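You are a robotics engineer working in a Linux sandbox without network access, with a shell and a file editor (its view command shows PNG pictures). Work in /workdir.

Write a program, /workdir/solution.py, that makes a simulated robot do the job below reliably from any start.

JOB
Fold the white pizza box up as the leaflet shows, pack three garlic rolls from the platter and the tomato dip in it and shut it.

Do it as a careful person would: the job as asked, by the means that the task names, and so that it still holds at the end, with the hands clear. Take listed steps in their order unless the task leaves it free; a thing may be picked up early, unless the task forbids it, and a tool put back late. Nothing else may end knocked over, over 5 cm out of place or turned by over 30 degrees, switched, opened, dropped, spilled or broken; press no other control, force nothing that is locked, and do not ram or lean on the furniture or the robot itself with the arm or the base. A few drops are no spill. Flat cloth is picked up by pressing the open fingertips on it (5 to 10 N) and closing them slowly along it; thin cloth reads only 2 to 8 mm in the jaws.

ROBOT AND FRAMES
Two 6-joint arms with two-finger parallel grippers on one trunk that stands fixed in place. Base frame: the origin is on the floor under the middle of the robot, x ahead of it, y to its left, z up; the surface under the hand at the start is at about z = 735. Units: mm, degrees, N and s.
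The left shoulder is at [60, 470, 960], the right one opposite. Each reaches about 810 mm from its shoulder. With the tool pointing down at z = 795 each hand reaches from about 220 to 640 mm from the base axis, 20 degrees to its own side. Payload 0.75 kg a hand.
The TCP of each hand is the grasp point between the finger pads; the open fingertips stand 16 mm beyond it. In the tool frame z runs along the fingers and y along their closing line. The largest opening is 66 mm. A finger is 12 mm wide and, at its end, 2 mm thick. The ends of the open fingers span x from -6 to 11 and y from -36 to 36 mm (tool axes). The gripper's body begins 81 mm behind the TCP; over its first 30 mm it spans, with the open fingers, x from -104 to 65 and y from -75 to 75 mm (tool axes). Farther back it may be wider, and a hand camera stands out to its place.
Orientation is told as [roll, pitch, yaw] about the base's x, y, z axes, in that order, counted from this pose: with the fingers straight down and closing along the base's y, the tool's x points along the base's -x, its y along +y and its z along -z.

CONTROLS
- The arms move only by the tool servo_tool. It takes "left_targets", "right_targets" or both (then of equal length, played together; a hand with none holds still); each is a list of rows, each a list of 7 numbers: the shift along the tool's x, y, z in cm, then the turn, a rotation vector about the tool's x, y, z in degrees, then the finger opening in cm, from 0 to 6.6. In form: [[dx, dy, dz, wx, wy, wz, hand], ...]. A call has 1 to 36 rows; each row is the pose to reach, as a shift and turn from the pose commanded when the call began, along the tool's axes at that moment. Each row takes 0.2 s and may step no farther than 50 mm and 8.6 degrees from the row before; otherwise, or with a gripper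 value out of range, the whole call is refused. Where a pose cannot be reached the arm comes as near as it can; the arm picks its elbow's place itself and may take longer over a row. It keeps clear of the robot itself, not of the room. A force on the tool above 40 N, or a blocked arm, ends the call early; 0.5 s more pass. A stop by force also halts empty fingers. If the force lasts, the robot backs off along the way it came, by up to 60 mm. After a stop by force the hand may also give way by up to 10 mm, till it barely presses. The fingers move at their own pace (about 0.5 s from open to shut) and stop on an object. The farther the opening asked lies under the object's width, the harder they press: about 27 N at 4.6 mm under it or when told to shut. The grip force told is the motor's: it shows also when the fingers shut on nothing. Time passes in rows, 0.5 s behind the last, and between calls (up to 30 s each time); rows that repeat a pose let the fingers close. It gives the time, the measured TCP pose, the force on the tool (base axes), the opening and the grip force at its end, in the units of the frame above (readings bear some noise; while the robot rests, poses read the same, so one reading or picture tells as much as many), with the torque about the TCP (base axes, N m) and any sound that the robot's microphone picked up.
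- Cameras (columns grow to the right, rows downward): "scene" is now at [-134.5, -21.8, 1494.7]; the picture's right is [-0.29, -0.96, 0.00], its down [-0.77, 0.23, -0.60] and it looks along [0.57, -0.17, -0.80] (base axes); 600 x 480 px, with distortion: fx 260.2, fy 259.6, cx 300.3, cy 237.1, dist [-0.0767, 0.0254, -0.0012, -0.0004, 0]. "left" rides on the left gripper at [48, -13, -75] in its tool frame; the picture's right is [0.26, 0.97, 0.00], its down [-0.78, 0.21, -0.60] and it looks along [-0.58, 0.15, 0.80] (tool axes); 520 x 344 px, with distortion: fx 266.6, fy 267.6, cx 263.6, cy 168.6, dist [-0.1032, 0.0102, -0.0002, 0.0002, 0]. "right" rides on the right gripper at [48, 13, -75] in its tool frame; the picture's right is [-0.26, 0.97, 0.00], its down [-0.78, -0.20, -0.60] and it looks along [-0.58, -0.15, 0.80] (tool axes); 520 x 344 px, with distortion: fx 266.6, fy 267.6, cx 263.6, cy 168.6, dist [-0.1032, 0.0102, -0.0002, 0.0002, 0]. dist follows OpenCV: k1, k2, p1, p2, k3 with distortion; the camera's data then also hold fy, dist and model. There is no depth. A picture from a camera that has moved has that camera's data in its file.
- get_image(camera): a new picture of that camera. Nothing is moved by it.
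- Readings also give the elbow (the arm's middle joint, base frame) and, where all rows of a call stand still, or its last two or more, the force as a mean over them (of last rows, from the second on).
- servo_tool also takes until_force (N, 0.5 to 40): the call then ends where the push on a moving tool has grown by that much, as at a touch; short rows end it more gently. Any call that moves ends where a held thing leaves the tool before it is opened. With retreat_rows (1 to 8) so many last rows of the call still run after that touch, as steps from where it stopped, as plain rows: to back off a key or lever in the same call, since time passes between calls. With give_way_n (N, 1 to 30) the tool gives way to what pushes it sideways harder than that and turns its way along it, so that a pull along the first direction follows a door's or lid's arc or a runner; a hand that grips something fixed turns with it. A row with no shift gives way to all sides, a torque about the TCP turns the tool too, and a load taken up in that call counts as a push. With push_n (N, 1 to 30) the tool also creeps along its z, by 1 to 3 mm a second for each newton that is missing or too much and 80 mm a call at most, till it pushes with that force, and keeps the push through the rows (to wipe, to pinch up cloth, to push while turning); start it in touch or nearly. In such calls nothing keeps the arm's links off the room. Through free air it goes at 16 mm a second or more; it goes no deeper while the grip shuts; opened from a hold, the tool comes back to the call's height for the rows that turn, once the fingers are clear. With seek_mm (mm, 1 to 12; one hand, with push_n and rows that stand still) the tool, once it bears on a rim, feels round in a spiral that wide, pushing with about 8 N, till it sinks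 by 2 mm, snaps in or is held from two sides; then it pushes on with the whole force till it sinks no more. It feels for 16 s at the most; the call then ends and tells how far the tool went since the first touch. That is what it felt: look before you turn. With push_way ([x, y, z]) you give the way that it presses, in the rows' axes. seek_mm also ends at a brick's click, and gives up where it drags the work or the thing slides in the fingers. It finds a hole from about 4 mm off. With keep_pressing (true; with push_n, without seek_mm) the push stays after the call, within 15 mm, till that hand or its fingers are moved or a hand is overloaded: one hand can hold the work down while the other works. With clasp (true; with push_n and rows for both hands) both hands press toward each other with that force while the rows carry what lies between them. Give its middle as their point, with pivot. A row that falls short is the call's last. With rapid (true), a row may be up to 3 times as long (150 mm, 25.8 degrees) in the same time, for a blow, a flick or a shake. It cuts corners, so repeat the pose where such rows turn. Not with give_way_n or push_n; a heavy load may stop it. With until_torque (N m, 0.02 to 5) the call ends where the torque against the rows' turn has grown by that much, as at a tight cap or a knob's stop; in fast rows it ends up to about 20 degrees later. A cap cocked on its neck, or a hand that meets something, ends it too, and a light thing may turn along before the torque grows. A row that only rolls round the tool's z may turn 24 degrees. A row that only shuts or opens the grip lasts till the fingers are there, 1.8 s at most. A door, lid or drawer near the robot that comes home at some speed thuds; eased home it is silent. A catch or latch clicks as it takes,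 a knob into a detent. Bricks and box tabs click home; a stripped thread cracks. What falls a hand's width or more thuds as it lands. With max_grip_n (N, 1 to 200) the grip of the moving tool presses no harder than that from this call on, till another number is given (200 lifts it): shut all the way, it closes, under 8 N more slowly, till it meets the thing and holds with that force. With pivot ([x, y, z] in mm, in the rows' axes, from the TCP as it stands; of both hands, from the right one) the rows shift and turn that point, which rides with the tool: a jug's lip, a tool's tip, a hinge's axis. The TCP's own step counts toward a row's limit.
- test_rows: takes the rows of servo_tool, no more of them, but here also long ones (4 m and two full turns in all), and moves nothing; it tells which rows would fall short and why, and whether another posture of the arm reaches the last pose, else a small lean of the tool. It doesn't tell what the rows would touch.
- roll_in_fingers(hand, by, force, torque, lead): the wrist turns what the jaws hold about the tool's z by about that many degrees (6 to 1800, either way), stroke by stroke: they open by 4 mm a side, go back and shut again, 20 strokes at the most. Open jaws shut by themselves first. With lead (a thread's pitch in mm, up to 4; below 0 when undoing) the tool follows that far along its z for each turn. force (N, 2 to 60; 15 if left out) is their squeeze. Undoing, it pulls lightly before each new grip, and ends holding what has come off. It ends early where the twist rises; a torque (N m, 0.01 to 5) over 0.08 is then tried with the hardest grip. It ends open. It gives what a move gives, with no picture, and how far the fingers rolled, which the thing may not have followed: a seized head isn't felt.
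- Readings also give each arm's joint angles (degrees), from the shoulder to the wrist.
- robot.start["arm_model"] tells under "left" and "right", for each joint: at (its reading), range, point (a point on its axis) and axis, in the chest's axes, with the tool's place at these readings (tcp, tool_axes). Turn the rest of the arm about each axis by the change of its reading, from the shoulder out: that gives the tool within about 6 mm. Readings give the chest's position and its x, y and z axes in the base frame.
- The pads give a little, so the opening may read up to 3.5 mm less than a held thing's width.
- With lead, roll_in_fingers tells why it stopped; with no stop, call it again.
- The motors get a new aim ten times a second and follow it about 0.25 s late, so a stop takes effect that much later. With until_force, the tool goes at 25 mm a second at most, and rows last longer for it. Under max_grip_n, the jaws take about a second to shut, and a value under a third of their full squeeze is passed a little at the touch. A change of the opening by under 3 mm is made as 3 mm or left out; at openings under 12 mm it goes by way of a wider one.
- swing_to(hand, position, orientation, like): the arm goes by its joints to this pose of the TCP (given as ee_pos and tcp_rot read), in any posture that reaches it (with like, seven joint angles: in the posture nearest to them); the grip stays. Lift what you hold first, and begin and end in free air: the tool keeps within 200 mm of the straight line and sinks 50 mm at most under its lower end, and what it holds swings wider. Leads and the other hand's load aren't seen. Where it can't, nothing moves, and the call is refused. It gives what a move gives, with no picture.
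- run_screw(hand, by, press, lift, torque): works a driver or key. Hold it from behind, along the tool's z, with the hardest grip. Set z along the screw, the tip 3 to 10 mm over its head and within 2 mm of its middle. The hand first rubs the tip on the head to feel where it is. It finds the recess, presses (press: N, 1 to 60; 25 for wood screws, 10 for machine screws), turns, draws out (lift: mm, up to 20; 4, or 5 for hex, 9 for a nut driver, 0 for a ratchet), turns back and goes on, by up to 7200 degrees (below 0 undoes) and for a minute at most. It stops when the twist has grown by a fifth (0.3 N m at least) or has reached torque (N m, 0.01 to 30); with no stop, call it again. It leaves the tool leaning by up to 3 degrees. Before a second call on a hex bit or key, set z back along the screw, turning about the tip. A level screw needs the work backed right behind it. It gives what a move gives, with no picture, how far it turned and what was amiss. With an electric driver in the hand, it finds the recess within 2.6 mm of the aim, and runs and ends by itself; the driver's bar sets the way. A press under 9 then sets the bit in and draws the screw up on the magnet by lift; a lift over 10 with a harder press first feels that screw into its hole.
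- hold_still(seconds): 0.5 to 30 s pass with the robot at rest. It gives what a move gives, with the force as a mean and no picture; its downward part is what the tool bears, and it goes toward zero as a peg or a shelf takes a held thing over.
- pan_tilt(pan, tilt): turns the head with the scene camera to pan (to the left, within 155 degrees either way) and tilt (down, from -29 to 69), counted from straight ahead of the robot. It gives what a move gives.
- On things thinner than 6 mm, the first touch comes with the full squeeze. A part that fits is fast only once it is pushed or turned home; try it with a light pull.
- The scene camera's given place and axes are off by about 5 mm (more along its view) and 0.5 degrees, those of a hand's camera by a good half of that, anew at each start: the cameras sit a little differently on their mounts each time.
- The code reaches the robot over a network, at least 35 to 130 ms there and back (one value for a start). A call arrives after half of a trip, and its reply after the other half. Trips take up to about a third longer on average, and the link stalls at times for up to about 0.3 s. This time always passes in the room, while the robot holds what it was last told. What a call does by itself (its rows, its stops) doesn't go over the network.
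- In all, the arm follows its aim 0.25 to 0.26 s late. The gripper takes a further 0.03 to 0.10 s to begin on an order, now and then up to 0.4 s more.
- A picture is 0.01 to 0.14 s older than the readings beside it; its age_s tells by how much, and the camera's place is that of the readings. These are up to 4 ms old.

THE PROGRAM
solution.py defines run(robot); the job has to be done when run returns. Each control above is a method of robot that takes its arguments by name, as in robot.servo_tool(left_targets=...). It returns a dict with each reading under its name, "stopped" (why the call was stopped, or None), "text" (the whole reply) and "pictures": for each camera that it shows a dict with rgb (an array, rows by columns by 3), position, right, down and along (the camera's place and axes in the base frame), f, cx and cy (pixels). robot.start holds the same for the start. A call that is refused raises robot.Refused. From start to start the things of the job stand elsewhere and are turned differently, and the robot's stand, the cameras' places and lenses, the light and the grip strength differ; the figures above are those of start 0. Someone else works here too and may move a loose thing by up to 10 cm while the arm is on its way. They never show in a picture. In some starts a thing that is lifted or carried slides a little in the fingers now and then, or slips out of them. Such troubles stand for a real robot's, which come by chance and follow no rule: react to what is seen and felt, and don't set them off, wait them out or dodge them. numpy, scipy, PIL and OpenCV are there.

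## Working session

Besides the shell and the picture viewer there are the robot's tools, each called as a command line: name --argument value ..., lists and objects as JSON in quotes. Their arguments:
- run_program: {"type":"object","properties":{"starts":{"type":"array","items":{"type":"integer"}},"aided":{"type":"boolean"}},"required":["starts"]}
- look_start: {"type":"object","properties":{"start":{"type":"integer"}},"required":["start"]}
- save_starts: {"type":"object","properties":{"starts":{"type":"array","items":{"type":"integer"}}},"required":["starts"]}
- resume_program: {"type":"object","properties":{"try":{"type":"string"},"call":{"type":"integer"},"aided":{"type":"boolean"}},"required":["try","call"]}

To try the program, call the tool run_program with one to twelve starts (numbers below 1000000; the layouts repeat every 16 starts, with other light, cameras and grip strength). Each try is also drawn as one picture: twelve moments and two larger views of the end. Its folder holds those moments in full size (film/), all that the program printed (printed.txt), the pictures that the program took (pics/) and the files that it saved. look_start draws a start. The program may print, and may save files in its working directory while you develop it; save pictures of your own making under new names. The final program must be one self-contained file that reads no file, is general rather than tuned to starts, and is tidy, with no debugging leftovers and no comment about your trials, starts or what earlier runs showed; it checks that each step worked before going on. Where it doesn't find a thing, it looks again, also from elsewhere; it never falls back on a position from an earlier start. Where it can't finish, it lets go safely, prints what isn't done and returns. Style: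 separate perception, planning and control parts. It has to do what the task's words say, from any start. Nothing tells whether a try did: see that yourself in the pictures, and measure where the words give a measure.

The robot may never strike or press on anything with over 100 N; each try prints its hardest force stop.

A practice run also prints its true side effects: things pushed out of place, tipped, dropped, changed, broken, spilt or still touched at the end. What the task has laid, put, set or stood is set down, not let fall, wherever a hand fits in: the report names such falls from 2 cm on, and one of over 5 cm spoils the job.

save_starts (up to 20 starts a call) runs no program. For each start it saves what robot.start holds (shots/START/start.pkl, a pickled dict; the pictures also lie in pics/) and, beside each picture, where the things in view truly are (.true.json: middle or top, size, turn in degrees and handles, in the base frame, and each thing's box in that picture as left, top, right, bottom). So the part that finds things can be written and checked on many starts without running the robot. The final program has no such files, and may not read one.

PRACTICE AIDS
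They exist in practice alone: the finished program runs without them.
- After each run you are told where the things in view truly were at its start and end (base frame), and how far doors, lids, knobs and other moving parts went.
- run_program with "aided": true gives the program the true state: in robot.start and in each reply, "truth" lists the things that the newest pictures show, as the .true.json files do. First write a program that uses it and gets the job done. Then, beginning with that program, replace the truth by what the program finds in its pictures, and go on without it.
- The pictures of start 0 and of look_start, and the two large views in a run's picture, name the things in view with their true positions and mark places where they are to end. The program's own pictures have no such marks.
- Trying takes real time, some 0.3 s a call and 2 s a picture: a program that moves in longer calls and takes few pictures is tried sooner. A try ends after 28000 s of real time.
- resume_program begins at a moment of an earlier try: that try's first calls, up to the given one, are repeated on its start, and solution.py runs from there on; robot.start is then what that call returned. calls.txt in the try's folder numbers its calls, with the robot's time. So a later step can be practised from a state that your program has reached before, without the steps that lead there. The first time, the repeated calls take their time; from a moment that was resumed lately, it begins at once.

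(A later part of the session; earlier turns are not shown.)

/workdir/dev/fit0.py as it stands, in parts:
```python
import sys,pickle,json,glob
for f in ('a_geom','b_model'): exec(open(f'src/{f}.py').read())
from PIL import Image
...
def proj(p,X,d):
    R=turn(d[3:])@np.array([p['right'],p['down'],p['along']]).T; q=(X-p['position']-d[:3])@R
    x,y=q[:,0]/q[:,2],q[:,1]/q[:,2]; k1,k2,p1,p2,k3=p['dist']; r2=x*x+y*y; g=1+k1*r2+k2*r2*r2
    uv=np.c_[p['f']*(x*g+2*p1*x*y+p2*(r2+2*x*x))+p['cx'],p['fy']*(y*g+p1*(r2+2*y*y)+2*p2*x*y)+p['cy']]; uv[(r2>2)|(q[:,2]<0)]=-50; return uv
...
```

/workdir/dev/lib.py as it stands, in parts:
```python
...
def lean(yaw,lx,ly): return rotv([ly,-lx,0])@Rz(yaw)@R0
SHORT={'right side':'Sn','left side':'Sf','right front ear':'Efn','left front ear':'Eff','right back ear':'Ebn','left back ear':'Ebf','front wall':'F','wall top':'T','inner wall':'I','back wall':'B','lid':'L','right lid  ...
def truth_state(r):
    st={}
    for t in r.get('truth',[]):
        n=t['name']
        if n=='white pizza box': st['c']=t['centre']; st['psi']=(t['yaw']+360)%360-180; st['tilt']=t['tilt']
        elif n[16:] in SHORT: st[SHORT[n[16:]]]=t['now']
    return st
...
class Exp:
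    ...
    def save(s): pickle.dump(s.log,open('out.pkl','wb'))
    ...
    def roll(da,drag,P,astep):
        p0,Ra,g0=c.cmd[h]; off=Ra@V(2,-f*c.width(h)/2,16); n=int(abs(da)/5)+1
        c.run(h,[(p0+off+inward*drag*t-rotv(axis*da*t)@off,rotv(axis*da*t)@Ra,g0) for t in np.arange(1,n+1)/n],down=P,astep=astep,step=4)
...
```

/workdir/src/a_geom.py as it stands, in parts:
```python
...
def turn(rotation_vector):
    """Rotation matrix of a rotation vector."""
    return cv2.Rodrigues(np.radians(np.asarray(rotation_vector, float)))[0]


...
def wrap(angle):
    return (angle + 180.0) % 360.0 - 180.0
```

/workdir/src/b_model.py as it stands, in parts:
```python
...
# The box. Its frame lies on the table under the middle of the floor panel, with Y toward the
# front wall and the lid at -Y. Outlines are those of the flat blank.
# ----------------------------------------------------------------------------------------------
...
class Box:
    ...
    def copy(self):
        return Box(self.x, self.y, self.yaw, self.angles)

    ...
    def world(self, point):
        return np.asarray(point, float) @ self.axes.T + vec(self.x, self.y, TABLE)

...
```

View /workdir/tmp/a.jpg

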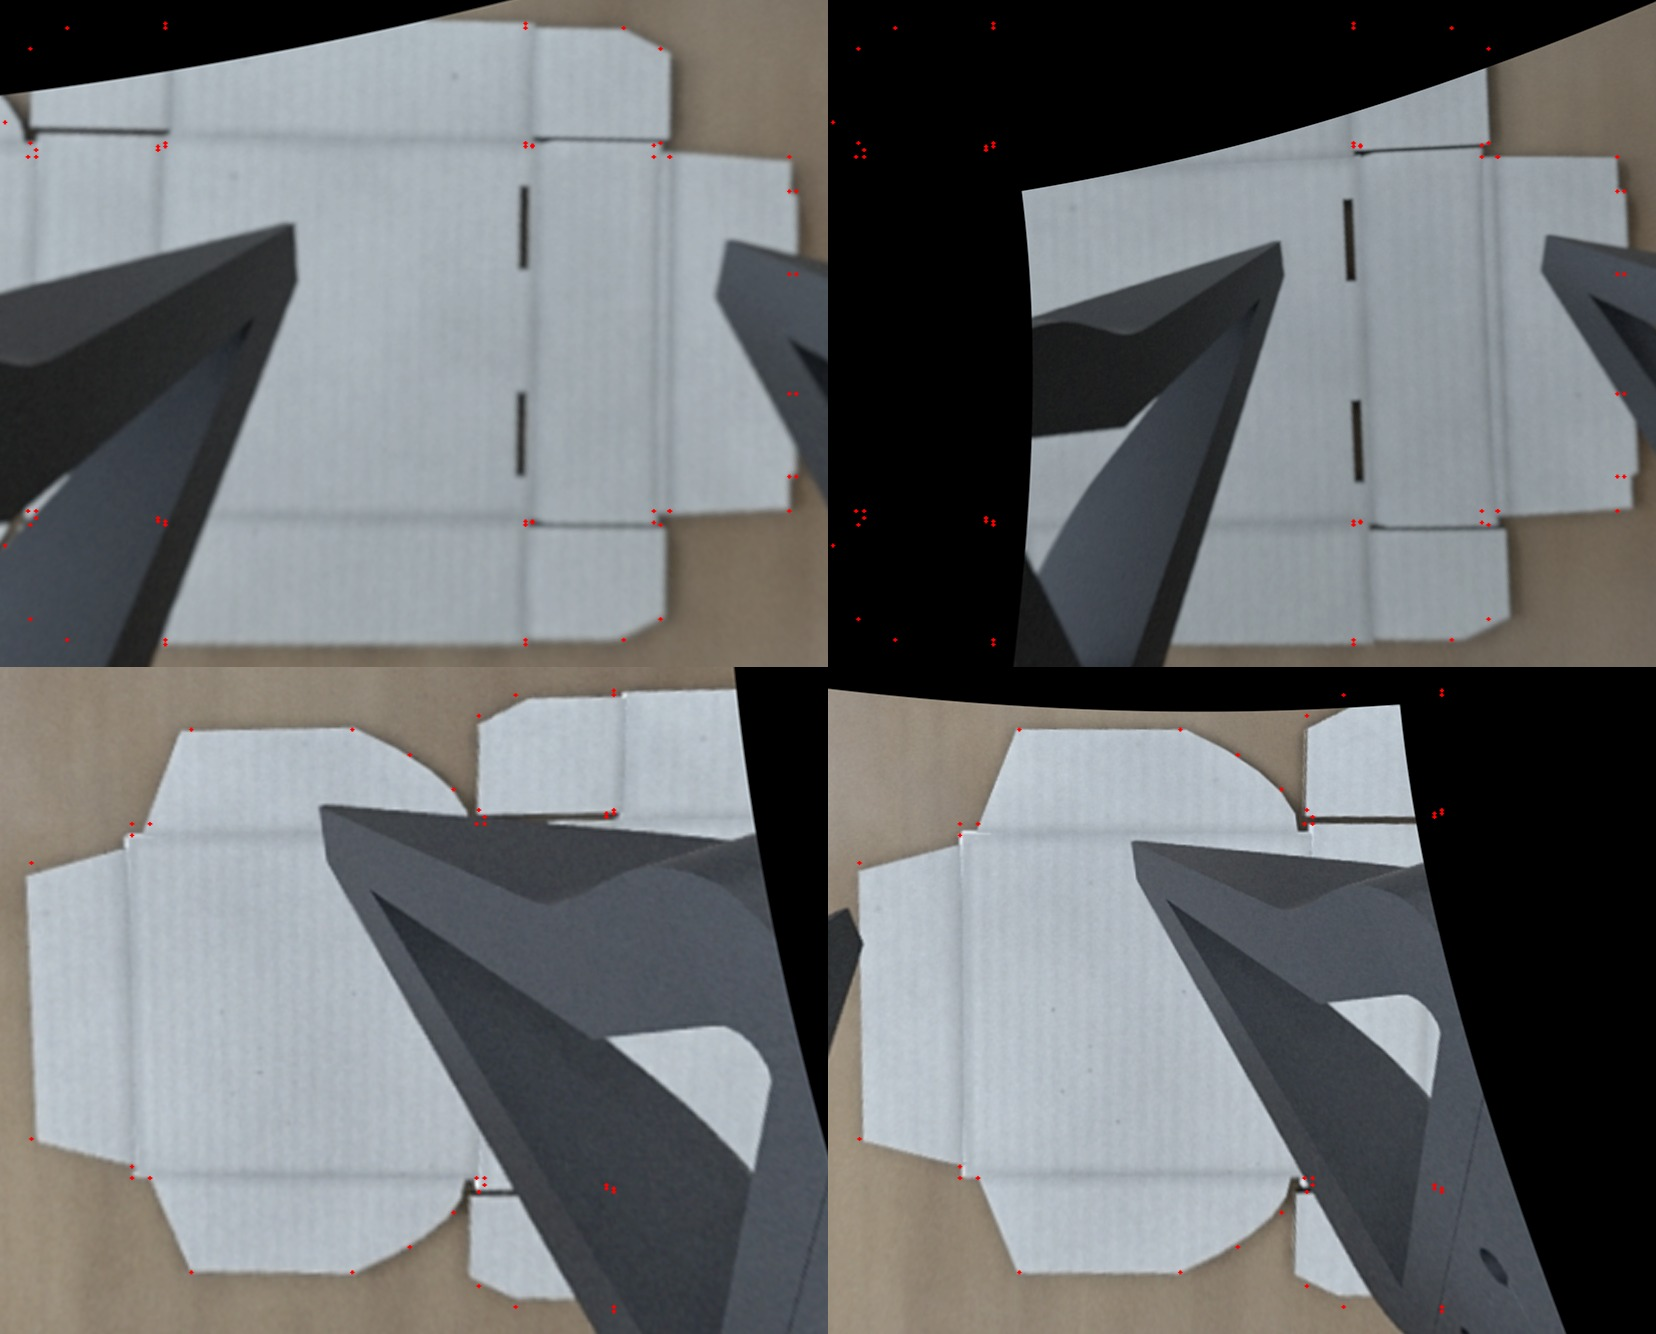

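```bash
cd /workdir; cat > src/c_vision.py <<'E'


# ----------------------------------------------------------------------------------------------
# Perception: pictures, and the box model fitted to them
# ----------------------------------------------------------------------------------------------

class View:
    """A picture with its camera. `error` is how far the camera truly lies from where it is read:
    a shift, and a turn about `pivot`."""

    def __init__(self, picture, pivot=None, error=None):
        self.rgb = np.asarray(picture["rgb"], np.float32)
        self.place = np.array(picture["position"], float)
        self.axes = np.array([picture["right"], picture["down"], picture["along"]], float).T
        self.focal = vec(picture["f"], picture.get("fy", picture["f"]))
        self.centre = vec(picture["cx"], picture["cy"])
        self.dist = np.array(picture.get("dist", [0] * 5), float)
        self.pivot = self.place if pivot is None else pivot
        self.error = np.zeros(6) if error is None else np.array(error, float)

    def camera(self, error=None):
        error = self.error if error is None else error
        rotation = turn(error[3:])
        return self.pivot + error[:3] + rotation @ (self.place - self.pivot), rotation @ self.axes

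    def project(self, points, error=None):
        place, axes = self.camera(error)
        q = (points - place) @ axes
        depth = np.maximum(q[..., 2], 1.0)
        x, y = q[..., 0] / depth, q[..., 1] / depth
        k1, k2, p1, p2, k3 = self.dist
        r2 = np.minimum(x * x + y * y, 2.5)
        gain = 1 + r2 * (k1 + r2 * (k2 + r2 * k3))
        bent = np.stack([x * gain + 2 * p1 * x * y + p2 * (r2 + 2 * x * x),
                         y * gain + p1 * (r2 + 2 * y * y) + 2 * p2 * x * y], -1)
        return np.where(q[..., 2:] > 1.0, bent * self.focal + self.centre, -1000.0)

    def rays(self, pixels):
        matrix = np.array([[self.focal[0], 0, self.centre[0]], [0, self.focal[1], self.centre[1]], [0, 0, 1]])
        flat = cv2.undistortPoints(np.asarray(pixels, float).reshape(-1, 1, 2), matrix, self.dist).reshape(-1, 2)
        return np.c_[flat, np.ones(len(flat))] @ self.camera()[1].T

    def at_height(self, pixels, height):
        place, rays = self.camera()[0], self.rays(pixels)
        return place + rays * ((height - place[2]) / np.minimum(rays[:, 2], -1e-3))[:, None]

    def holds(self, pixels, margin=2):
        size = vec(self.rgb.shape[1], self.rgb.shape[0]) - 1
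        return ((pixels >= margin) & (pixels <= size - margin)).all(-1)

    def classify(self, samples):
        """Tell card from table, given points of which a good share lies on each."""
        smooth = cv2.GaussianBlur(self.rgb, (0, 0), 0.8)
        pixels = self.project(samples)
        colours = sample(smooth, pixels[self.holds(pixels)])
        if len(colours) < 30:
            colours = smooth[::4, ::4].reshape(-1, 3)
        whiteness = colours[:, 2] - 0.5 * colours[:, 0]
        card = np.median(colours[whiteness >= 0.85 * np.percentile(whiteness, 97)], axis=0)
        self.balanced = self.rgb / card
        smooth = smooth / card
        self.grey = self.balanced.mean(2)
        self.white = 2 * self.balanced[..., 2] - self.balanced[..., 0]
        level = smooth.mean(2)
        warmth = (smooth[..., 0] - smooth[..., 2]) / (level + 0.05)
        self.kind = np.where(warmth > 0.2, -1.0, np.where(level > 0.58, 1.0, 0.0)).astype(np.float32)
        robot = cv2.morphologyEx((self.kind == 0).astype(np.uint8), cv2.MORPH_OPEN, np.ones((7, 7), np.uint8))
        self.robot = cv2.dilate(robot, np.ones((5, 5), np.uint8)).astype(np.float32)


def sample(image, pixels, mode=cv2.INTER_LINEAR):
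    """Values of an image at an array of pixels; zero outside."""
    shape = pixels.shape[:-1]
    flat = pixels.reshape(-1, 2).astype(np.float32)
    padded = np.vstack([flat, np.zeros((-len(flat) % 1024 or 1024, 2), np.float32)]).reshape(-1, 1024, 2)
    values = cv2.remap(image, padded, None, mode)
    return values.reshape(-1, *image.shape[2:])[:len(flat)].reshape(*shape, *image.shape[2:])


class Marks:
    """Points on the flat blank: along its edges, along its dark lines, and on its faces."""
    EDGE, CREASE, SLOT, FACE = range(4)

    def __init__(self):
        self.names = list(PANELS)
        rows = []
        for index, panel in enumerate(PANELS.values()):
            for a, b in zip(panel.outline, np.roll(panel.outline, -1, 0)):
                own_crease = panel.parent and abs((np.r_[(a + b) / 2, 0] - panel.hinge) @ panel.out) < 0.1
                rows += self.line(index, self.CREASE if own_crease else self.EDGE, a, b)
            low, high = panel.outline.min(0), panel.outline.max(0)
            contour = panel.outline.astype(np.float32)
            rows += [(index, self.FACE, x, y, 1, 0) for x in np.arange(low[0] + 4, high[0], 11)
                     for y in np.arange(low[1] + 4, high[1], 11) if cv2.pointPolygonTest(contour, (x, y), True) > 3]
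        for s in (-1, 1):
            rows += self.line(0, self.SLOT, vec(s * 26, 75), vec(s * 62, 75)) * 2
        rows = np.array(rows)
        self.panel, self.sort = rows[:, 0].astype(int), rows[:, 1].astype(int)
        self.point, self.along = np.c_[rows[:, 2:4], np.full(len(rows), CARD / 2)], np.c_[rows[:, 4:], np.zeros(len(rows))]

    @staticmethod
    def line(index, sort, a, b):
        length = np.linalg.norm(b - a)
        count = int((length - 2) // 4)
        return [(index, sort, *(a + (b - a) * (i + 1) / (count + 1)), *((b - a) / length)) for i in range(count)]

    def placed(self, box, chosen, lift=0.0):
        """The chosen marks in the base frame, `lift` off the middle of the card, and their panels' axes."""
        frames = box.frames()
        rotations = np.array([frames[name][0] for name in self.names])[self.panel[chosen]]
        shifts = np.array([frames[name][1] for name in self.names])[self.panel[chosen]]
        flat = self.point[chosen] + np.multiply.outer(lift, UP)
        return np.einsum("nij,nj->ni", rotations, flat) + shifts, rotations


MARKS = Marks()
HULLS = {name: cv2.convexHull(panel.outline.astype(np.float32))[:, 0].astype(float) for name, panel in PANELS.items()}


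def first_hit(box, eye, points):
    """How far along the rays from `eye` to `points` the box is met (1 at the point; inf for a miss)."""
    nearest = np.full(len(points), np.inf)
    for name, (rotation, shift) in box.frames().items():
        start, rays = (eye - shift) @ rotation, (points - eye) @ rotation
        height = CARD if start[2] > CARD / 2 else 0.0
        t = (height - start[2]) / np.where(np.abs(rays[:, 2]) < 1e-6, 1e-6, rays[:, 2])
        hit = start[:2] + t[:, None] * rays[:, :2]
        sides = np.roll(HULLS[name], -1, 0) - HULLS[name]
        offsets = hit[:, None] - HULLS[name]
        inside = (sides[:, 0] * offsets[..., 1] - sides[:, 1] * offsets[..., 0] >= 0).all(1)
        nearest = np.where(inside & (t > 0), np.minimum(nearest, t), nearest)
    return nearest


class Sight:
    """What a camera should see of the box: which marks, and what lies beside each."""

    def __init__(self, box, view):
        eye = view.camera()[0]
        everything = np.arange(len(MARKS.sort))
        points, rotations = MARKS.placed(box, everything)
        rays = points - eye
        reach = np.linalg.norm(rays, axis=1)
        facing = -(rotations[:, :, 2] * rays).sum(1) / reach
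        self.lift = np.sign(facing) * CARD / 2
        points = points + rotations[:, :, 2] * self.lift[:, None]
        along = np.einsum("nij,nj->ni", rotations, MARKS.along)
        across = np.cross(rays, along)
        across /= np.linalg.norm(across, axis=1)[:, None] + 1e-9
        across *= np.sign((across * np.cross(along, rotations[:, :, 2])).sum(1))[:, None]
        seen = (first_hit(box, eye, points) > 1 - 4 / reach) & (np.abs(facing) > 0.1)
        lines = MARKS.sort != MARKS.FACE
        self.beside = points + across * (6 + reach[:, None] * 0.008)
        clear = np.isinf(first_hit(box, eye, self.beside)) & np.isinf(first_hit(box, eye, points + across * 3.5))
        flat = np.array([abs(box.angles[name]) < 12 for name in MARKS.names])[MARKS.panel]
        self.points = points
        self.faces = seen & ~lines
        self.outline = seen & clear & lines & (MARKS.sort != MARKS.SLOT)
        self.dark = seen & ((MARKS.sort == MARKS.SLOT) | (MARKS.sort == MARKS.CREASE) & flat & (self.lift > 0) & ~clear)
        self.rim = seen & ~clear & (MARKS.sort == MARKS.EDGE) & (first_hit(box, eye, points + across * 3.5) > 1 + 14 / reach)

    def region(self):
        """Points that should show card (+1) and table (-1)."""
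        points = np.vstack([self.points[self.faces], self.beside[self.outline]])
        return points, np.r_[np.ones(self.faces.sum()), -np.ones(self.outline.sum())]


def agreement(view, points, signs):
    """How well card and table lie where they should; the last axis but one runs over the points."""
    match = sample(view.kind, view.project(points), cv2.INTER_NEAREST) * signs
    return (np.maximum(match, 0) + 3 * np.minimum(match, 0)).sum(-1)


def search_pose(box, view, reach, step, yaws):
    """The best place for the box on a grid about its present one."""
    points, signs = Sight(box, view).region()
    thin = slice(None, None, max(1, len(points) // 450))
    local, signs = box.local(points[thin]), signs[thin]
    line = np.arange(-reach, reach + 0.1, step)
    shifts = np.stack(np.meshgrid(line, line, [0.0]), -1).reshape(-1, 3)
    best = -np.inf, box
    for yaw in yaws:
        turned = Box(box.x, box.y, box.yaw + yaw, box.angles)
        scores = agreement(view, turned.world(local) + shifts[:, None], signs) - 0.02 * np.linalg.norm(shifts, axis=1) - 0.05 * abs(yaw)
        i = scores.argmax()
        if scores[i] > best[0]:
            best = scores[i], Box(box.x + shifts[i, 0], box.y + shifts[i, 1], turned.yaw, box.angles)
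    return best[1]


def edge_profiles(box, view, span):
    """Look across each visible line mark. Gives the marks, their pixels, normals, offsets and responses."""
    sight = Sight(box, view)
    chosen = np.flatnonzero(sight.outline | sight.dark | sight.rim)
    points, rotations = MARKS.placed(box, chosen, sight.lift[chosen])
    pixels = view.project(points)
    along = view.project(points + np.einsum("nij,nj->ni", rotations, MARKS.along[chosen])) - pixels
    normals = along[:, ::-1] * (1, -1) / (np.linalg.norm(along, axis=1)[:, None] + 1e-9)
    normals *= np.sign((normals * (view.project(sight.beside[chosen]) - pixels)).sum(1))[:, None]
    keep = view.holds(pixels, 5) & (sample(view.robot, pixels) == 0)
    chosen, pixels, normals = chosen[keep], pixels[keep], normals[keep]
    pad = 8
    offsets = np.arange(-2 * span - pad, 2 * span + pad + 1) / 2
    across = pixels[:, None] + offsets[:, None] * normals[:, None]
    tangent = normals[:, None, ::-1] * (1, -1)
    white, grey = (sum(sample(image, across + k * tangent) for k in (-1, 0, 1)) / 3 for image in (view.white, view.grey))

    def shifted(profile, by):
        return profile[:, pad + by:profile.shape[1] - pad + by]

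    def step(profile):
        return sum(shifted(profile, -k) - shifted(profile, k) for k in (1, 2, 3)) / 3

    line = np.minimum(shifted(grey, -pad), shifted(grey, pad)) - (shifted(grey, -1) + shifted(grey, 0) + shifted(grey, 1)) / 3
    strong = MARKS.sort[chosen] == MARKS.SLOT
    responses = np.where(sight.outline[chosen, None], step(white) / 0.25,
                         np.where(sight.dark[chosen, None], line / np.where(strong, 0.2, 0.06)[:, None], np.abs(step(grey)) / 0.12))
    usable = view.holds(across) & (sample(view.robot, across) == 0)
    responses = responses * (shifted(usable, -pad // 2) & shifted(usable, pad // 2))
    weights = np.where(sight.outline[chosen] | strong, 1.0, 0.5)
    return chosen, sight.lift[chosen], pixels, normals, offsets[pad:-pad], responses, weights


class Fit:
    """The box and the camera's error, fitted to the edges in a view. `spread` holds how uncertain the
    start values are: x, y and yaw of the box, then the six of the camera; `creases` does so for angles."""

    def __init__(self, box, view, spread, creases=None, start=None, spans=(8, 5, 3, 2, 2)):
        creases = creases or {}
        self.view, self.names = view, list(creases)
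        self.base = start or box
        prior = np.r_[box.x, box.y, box.yaw, view.error, [box.angles[name] for name in creases]]
        state = np.r_[self.base.x, self.base.y, self.base.yaw, view.error, [self.base.angles[name] for name in creases]]
        stiffness = 1 / np.r_[spread, list(creases.values())] ** 2
        normal, self.count, self.share = np.diag(stiffness), 0, 0.0
        for span in spans:
            view.error = state[3:9]
            chosen, lift, pixels, normals, offsets, responses, weights = edge_profiles(self.boxed(state), view, span)
            if len(chosen) < 10:
                break
            peak = (responses * (1 - 0.3 * (offsets / span) ** 2)).argmax(1).clip(1, len(offsets) - 2)
            a, b, c = (responses[np.arange(len(peak)), peak + k] for k in (-1, 0, 1))
            found = (b > 0.4) & (b >= a) & (b >= c)
            gaps = offsets[peak] + 0.25 * (a - c) / np.minimum(a - 2 * b + c, -1e-6) * found

            def offset_at(values):
                moved = view.project(MARKS.placed(self.boxed(values), chosen, lift)[0], values[3:9])
                return ((moved - pixels) * normals).sum(1)

            slopes = np.array([offset_at(state + 0.05 * e) / 0.05 for e in np.eye(len(state))]).T
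            change = np.zeros(len(state))
            for scale in np.geomspace(span, max(span / 6, 0.5), 5):
                misses = gaps - slopes @ change
                w = found * weights * np.minimum(b, 1) / (1 + (misses / scale) ** 2) ** 2 / (2 + span)
                normal = slopes.T @ (slopes * w[:, None]) + np.diag(stiffness)
                change = np.linalg.solve(normal, slopes.T @ (w * gaps) + stiffness * (prior - state))
            state = state + change
            good = found & (np.abs(gaps - slopes @ change) < 1.2) & (weights == 1)
            self.count, self.share = int(good.sum()), good.sum() / max((weights == 1).sum(), 1)
        view.error = state[3:9]
        self.box, self.error = self.boxed(state), state[3:9]
        self.covariance = np.linalg.inv(normal)

    def boxed(self, state):
        return Box(*state[:3], {**self.base.angles, **dict(zip(self.names, state[9:]))})


def table_grid(centre, reach, step=12):
    line = np.arange(-reach, reach + 1, step)
    return np.stack(np.meshgrid(centre[0] + line, centre[1] + line, [TABLE]), -1).reshape(-1, 3)
E
cat > dev/vis.py <<'E'
import sys,pickle,json,glob,time
for f in ('a_geom','b_model','c_vision'): exec(compile(open(f'src/{f}.py').read(),f,'exec'))
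from PIL import Image
np.set_printoptions(precision=1,suppress=True,linewidth=200)
def draw(view,box,s=1.5,txt='',crop=None):
    im=(255*(view.rgb/255)**.75).astype(np.uint8); im=cv2.resize(im,None,fx=s,fy=s,interpolation=cv2.INTER_CUBIC)
    if box is not None:
        S=Sight(box,view); uv=(view.project(S.points)+.5)*s-.5
        for m,c in((S.outline,(255,0,0)),(S.dark,(0,200,0)),(S.rim,(0,80,255))):
            for u,v in uv[m]:
                if abs(u)<5000 and abs(v)<5000: cv2.circle(im,(int(u*16),int(v*16)),14,c,-1,cv2.LINE_AA,4)
    if crop: im=np.ascontiguousarray(im[int(crop[1]*s):int(crop[3]*s),int(crop[0]*s):int(crop[2]*s)])
    cv2.putText(im,txt,(3,14),0,.5,(255,255,0)); return im
def sheet(ims,n,name='tmp/a.jpg'):
    H=max(i.shape[0] for i in ims); W=max(i.shape[1] for i in ims); ims=[np.pad(i,((0,H-i.shape[0]),(0,W-i.shape[1]),(0,0))) for i in ims]
    while len(ims)%n: ims.append(ims[0]*0)
    Image.fromarray(np.vstack([np.hstack(ims[i:i+n]) for i in range(0,len(ims),n)])).save(name,quality=88)
TRUE={'right side':'near side','left side':'far side','right front ear':'near front ear','left front ear':'far front ear','right back ear':'near back ear','left back ear':'far back ear','front wall':'front','wall top':'top','inner wall':'inner','back wall':'back','lid':'lid','right lid wing':'near wing','left lid wing':'far wing','lid flap':'flap'}
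def true_box(things,old=None):
    b=old.copy() if old else Box(0,0,0)
    for t in things:
        if t['name']=='white pizza box': b.x,b.y,b.yaw=*t['centre'][:2],wrap(t['yaw']+180)
        elif t['name'][16:] in TRUE: b.angles[TRUE[t['name'][16:]]]=t['now']
    return b
E
cat > dev/t1.py <<'E'
exec(open('dev/vis.py').read()); ims=[]
for n in range(16):
    st=pickle.load(open(f'shots/{n}/start.pkl','rb')); T=true_box(json.load(open(f'shots/{n}/pics/000_scene.true.json'))['things']); t=time.time()
    v=View(st['pictures']['scene']); v.classify(table_grid((420,100),200))
    b=search_pose(Box(420,170,0),v,220,20,range(-40,91,10)); b=search_pose(b,v,20,4,range(-8,9,2))
    f=Fit(b,v,[50,50,20,.01,.01,5,.01,.01,.01],spans=(3,2,2,2)); B=f.box
    print(n,vec(b.x-T.x,b.y-T.y,b.yaw-T.yaw),vec(B.x-T.x,B.y-T.y,B.yaw-T.yaw),f.error[2].round(1),f.count,round(f.share,2),round(time.time()-t,1))
    u=v.project(B.world([0,-60,0])).astype(int); 
    if n%3==0: ims.append(draw(v,B,2.5,str(n),(u[0]-100,u[1]-65,u[0]+100,u[1]+65)))
sheet(ims,3)
E
python3 dev/t1.py
```

```text
0 [ 7. -3. -1.] [ 8.7 -5.6 -0.7] -1.3 337 0.9 0.6
1 [ 3.  7. -1.] [ 4.9  4.2 -0.8] 3.1 266 0.8 0.5
2 [ 8. -4. -1.] [ 8.1 -3.1 -0.1] 1.6 312 0.87 0.5
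3 [ 11. -10.  -1.] [12.2 -6.7 -0.4] -7.3 281 0.92 0.5
4 [ 1. -3.  0.] [ 0.1 -4.8  0. ] -5.5 342 0.88 0.4
5 [13. -6.  0.] [ 8.1 -3.3 -0.1] -6.9 246 0.84 0.5
6 [  5. -11.  -1.] [  7.2 -10.4  -0.4] 0.6 317 0.88 0.5
7 [-1.  6.  1.] [0.4 9.7 0.4] -1.9 302 0.91 0.5
8 [-2. -4.  0.] [-1.  -6.1 -0. ] 2.0 246 0.88 0.5
9 [ 9. 10. -1.] [ 3.6  5.7 -0.9] -8.0 314 0.9 0.4
10 [-6.  1.  0.] [-6.   5.  -0.2] -2.0 209 0.84 0.5
11 [ 4. 10. -1.] [-4.8  4.8 -0.3] -12.1 360 0.93 0.5
12 [ 14. -12.  -1.] [  8.4 -10.4  -0.2] -3.2 334 0.9 0.5
13 [5. 1. 1.] [ 4.4 -3.1  0.6] -2.1 356 0.93 0.4
14 [-20.  -8.   0.] [-15.7  -9.9   0.4] 2.8 284 0.79 0.4
15 [0. 2. 0.] [-3.  -2.3  0. ] 0.1 296 0.9 0.4
```

View /workdir/tmp/a.jpg

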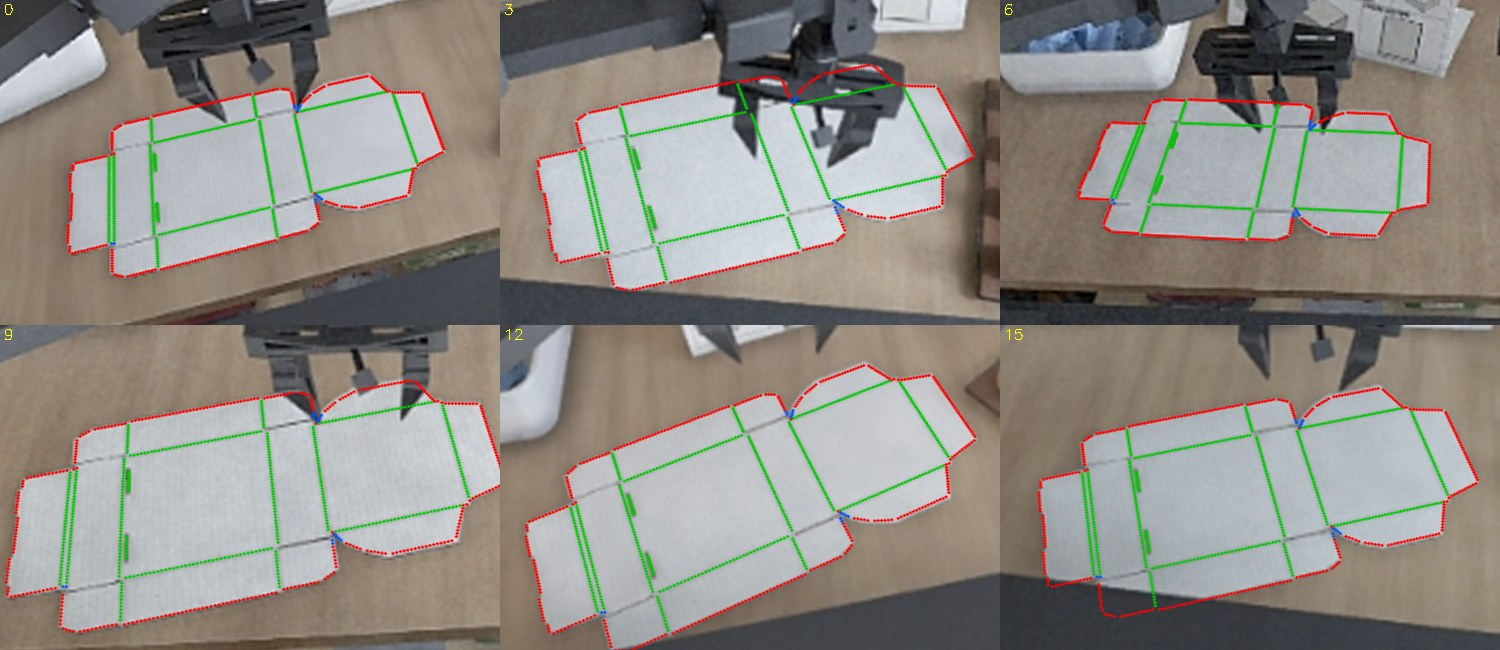

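```bash
cd /workdir && ls -la . src dev runs
```

```text
.:
total 60
drwxr-xr-x  9 agent agent 4096 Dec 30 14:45 .
drwxr-xr-x 22 root  root  4096 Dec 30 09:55 ..
drwxr-xr-x  2 agent agent 4096 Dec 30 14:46 dev
-rw-r--r--  1 agent agent  107 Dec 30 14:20 mk.sh
drwxr-xr-x  2 agent agent 4096 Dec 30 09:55 pics
drwxr-xr-x 23 agent agent 4096 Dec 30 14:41 runs
drwxr-xr-x 18 agent agent 4096 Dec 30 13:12 shots
-rw-r--r--  1 agent agent 8884 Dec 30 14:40 solution.py
drwxr-xr-x  2 agent agent 4096 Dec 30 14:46 src
drwxr-xr-x  3 agent agent 4096 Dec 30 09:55 start0
drwxr-xr-x  2 agent agent 4096 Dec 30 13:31 tmp

dev:
total 92
drwxr-xr-x 2 agent agent 4096 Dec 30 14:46 .
drwxr-xr-x 9 agent agent 4096 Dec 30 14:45 ..
-rw-r--r-- 1 agent agent 1032 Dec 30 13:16 base.py
-rw-r--r-- 1 agent agent 2629 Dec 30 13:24 ctl0.py
-rw-r--r-- 1 agent agent 2720 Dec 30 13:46 ctl1.py
-rw-r--r-- 1 agent agent 4010 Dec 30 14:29 dry.py
-rw-r--r-- 1 agent agent 1546 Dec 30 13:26 e1.py
-rw-r--r-- 1 agent agent  895 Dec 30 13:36 e2.py
-rw-r--r-- 1 agent agent 1373 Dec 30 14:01 e3.py
-rw-r--r-- 1 agent agent 1263 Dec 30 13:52 e4.py
-rw-r--r-- 1 agent agent 1882 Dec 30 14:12 e5.py
-rw-r--r-- 1 agent agent  171 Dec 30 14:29 e6.py
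-rw-r--r-- 1 agent agent 1245 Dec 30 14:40 e7.py
-rw-r--r-- 1 agent agent 3239 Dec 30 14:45 fit0.py
-rw-r--r-- 1 agent agent 1472 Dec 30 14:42 fitk.py
-rw-r--r-- 1 agent agent 1283 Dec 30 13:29 g1.py
-rw-r--r-- 1 agent agent 1343 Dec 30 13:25 kin.py
-rw-r--r-- 1 agent agent 7639 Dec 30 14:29 lib.py
-rw-r--r-- 1 agent agent 1039 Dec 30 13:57 mont.py
-rw-r--r-- 1 agent agent 1227 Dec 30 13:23 rect.py
-rw-r--r-- 1 agent agent  748 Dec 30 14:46 t1.py
-rw-r--r-- 1 agent agent 1780 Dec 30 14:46 vis.py

runs:
total 92
drwxr-xr-x 23 agent agent 4096 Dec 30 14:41 .
drwxr-xr-x  9 agent agent 4096 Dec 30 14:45 ..
drwxr-xr-x  4 agent agent 4096 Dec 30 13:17 002_start0
drwxr-xr-x  4 agent agent 4096 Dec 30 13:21 003_start0
drwxr-xr-x  4 agent agent 4096 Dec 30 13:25 004_start0
drwxr-xr-x  4 agent agent 4096 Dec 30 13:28 005_start0
drwxr-xr-x  4 agent agent 4096 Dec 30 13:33 006_start3
drwxr-xr-x  4 agent agent 4096 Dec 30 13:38 007_start3
drwxr-xr-x  4 agent agent 4096 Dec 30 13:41 008_start3
drwxr-xr-x  4 agent agent 4096 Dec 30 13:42 009_start3
drwxr-xr-x  4 agent agent 4096 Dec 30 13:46 010_start3
drwxr-xr-x  4 agent agent 4096 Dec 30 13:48 011_start3
drwxr-xr-x  4 agent agent 4096 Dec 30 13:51 012_start3
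drwxr-xr-x  4 agent agent 4096 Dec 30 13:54 013_start3
drwxr-xr-x  4 agent agent 4096 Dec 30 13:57 014_start3
drwxr-xr-x  4 agent agent 4096 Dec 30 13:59 015_start3
drwxr-xr-x  4 agent agent 4096 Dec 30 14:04 016_start3
drwxr-xr-x  4 agent agent 4096 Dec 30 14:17 017_start3
drwxr-xr-x  4 agent agent 4096 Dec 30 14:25 018_start10
drwxr-xr-x  4 agent agent 4096 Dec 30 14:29 019_start4
drwxr-xr-x  4 agent agent 4096 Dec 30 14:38 020_start4
drwxr-xr-x  4 agent agent 4096 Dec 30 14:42 021_start12
drwxr-xr-x  4 agent agent 4096 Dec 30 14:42 021_start4

src:
total 32
drwxr-xr-x 2 agent agent  4096 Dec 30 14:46 .
drwxr-xr-x 9 agent agent  4096 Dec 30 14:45 ..
-rw-r--r-- 1 agent agent  1281 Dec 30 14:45 a_geom.py
-rw-r--r-- 1 agent agent  3659 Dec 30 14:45 b_model.py
-rw-r--r-- 1 agent agent 14629 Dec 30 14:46 c_vision.py
```

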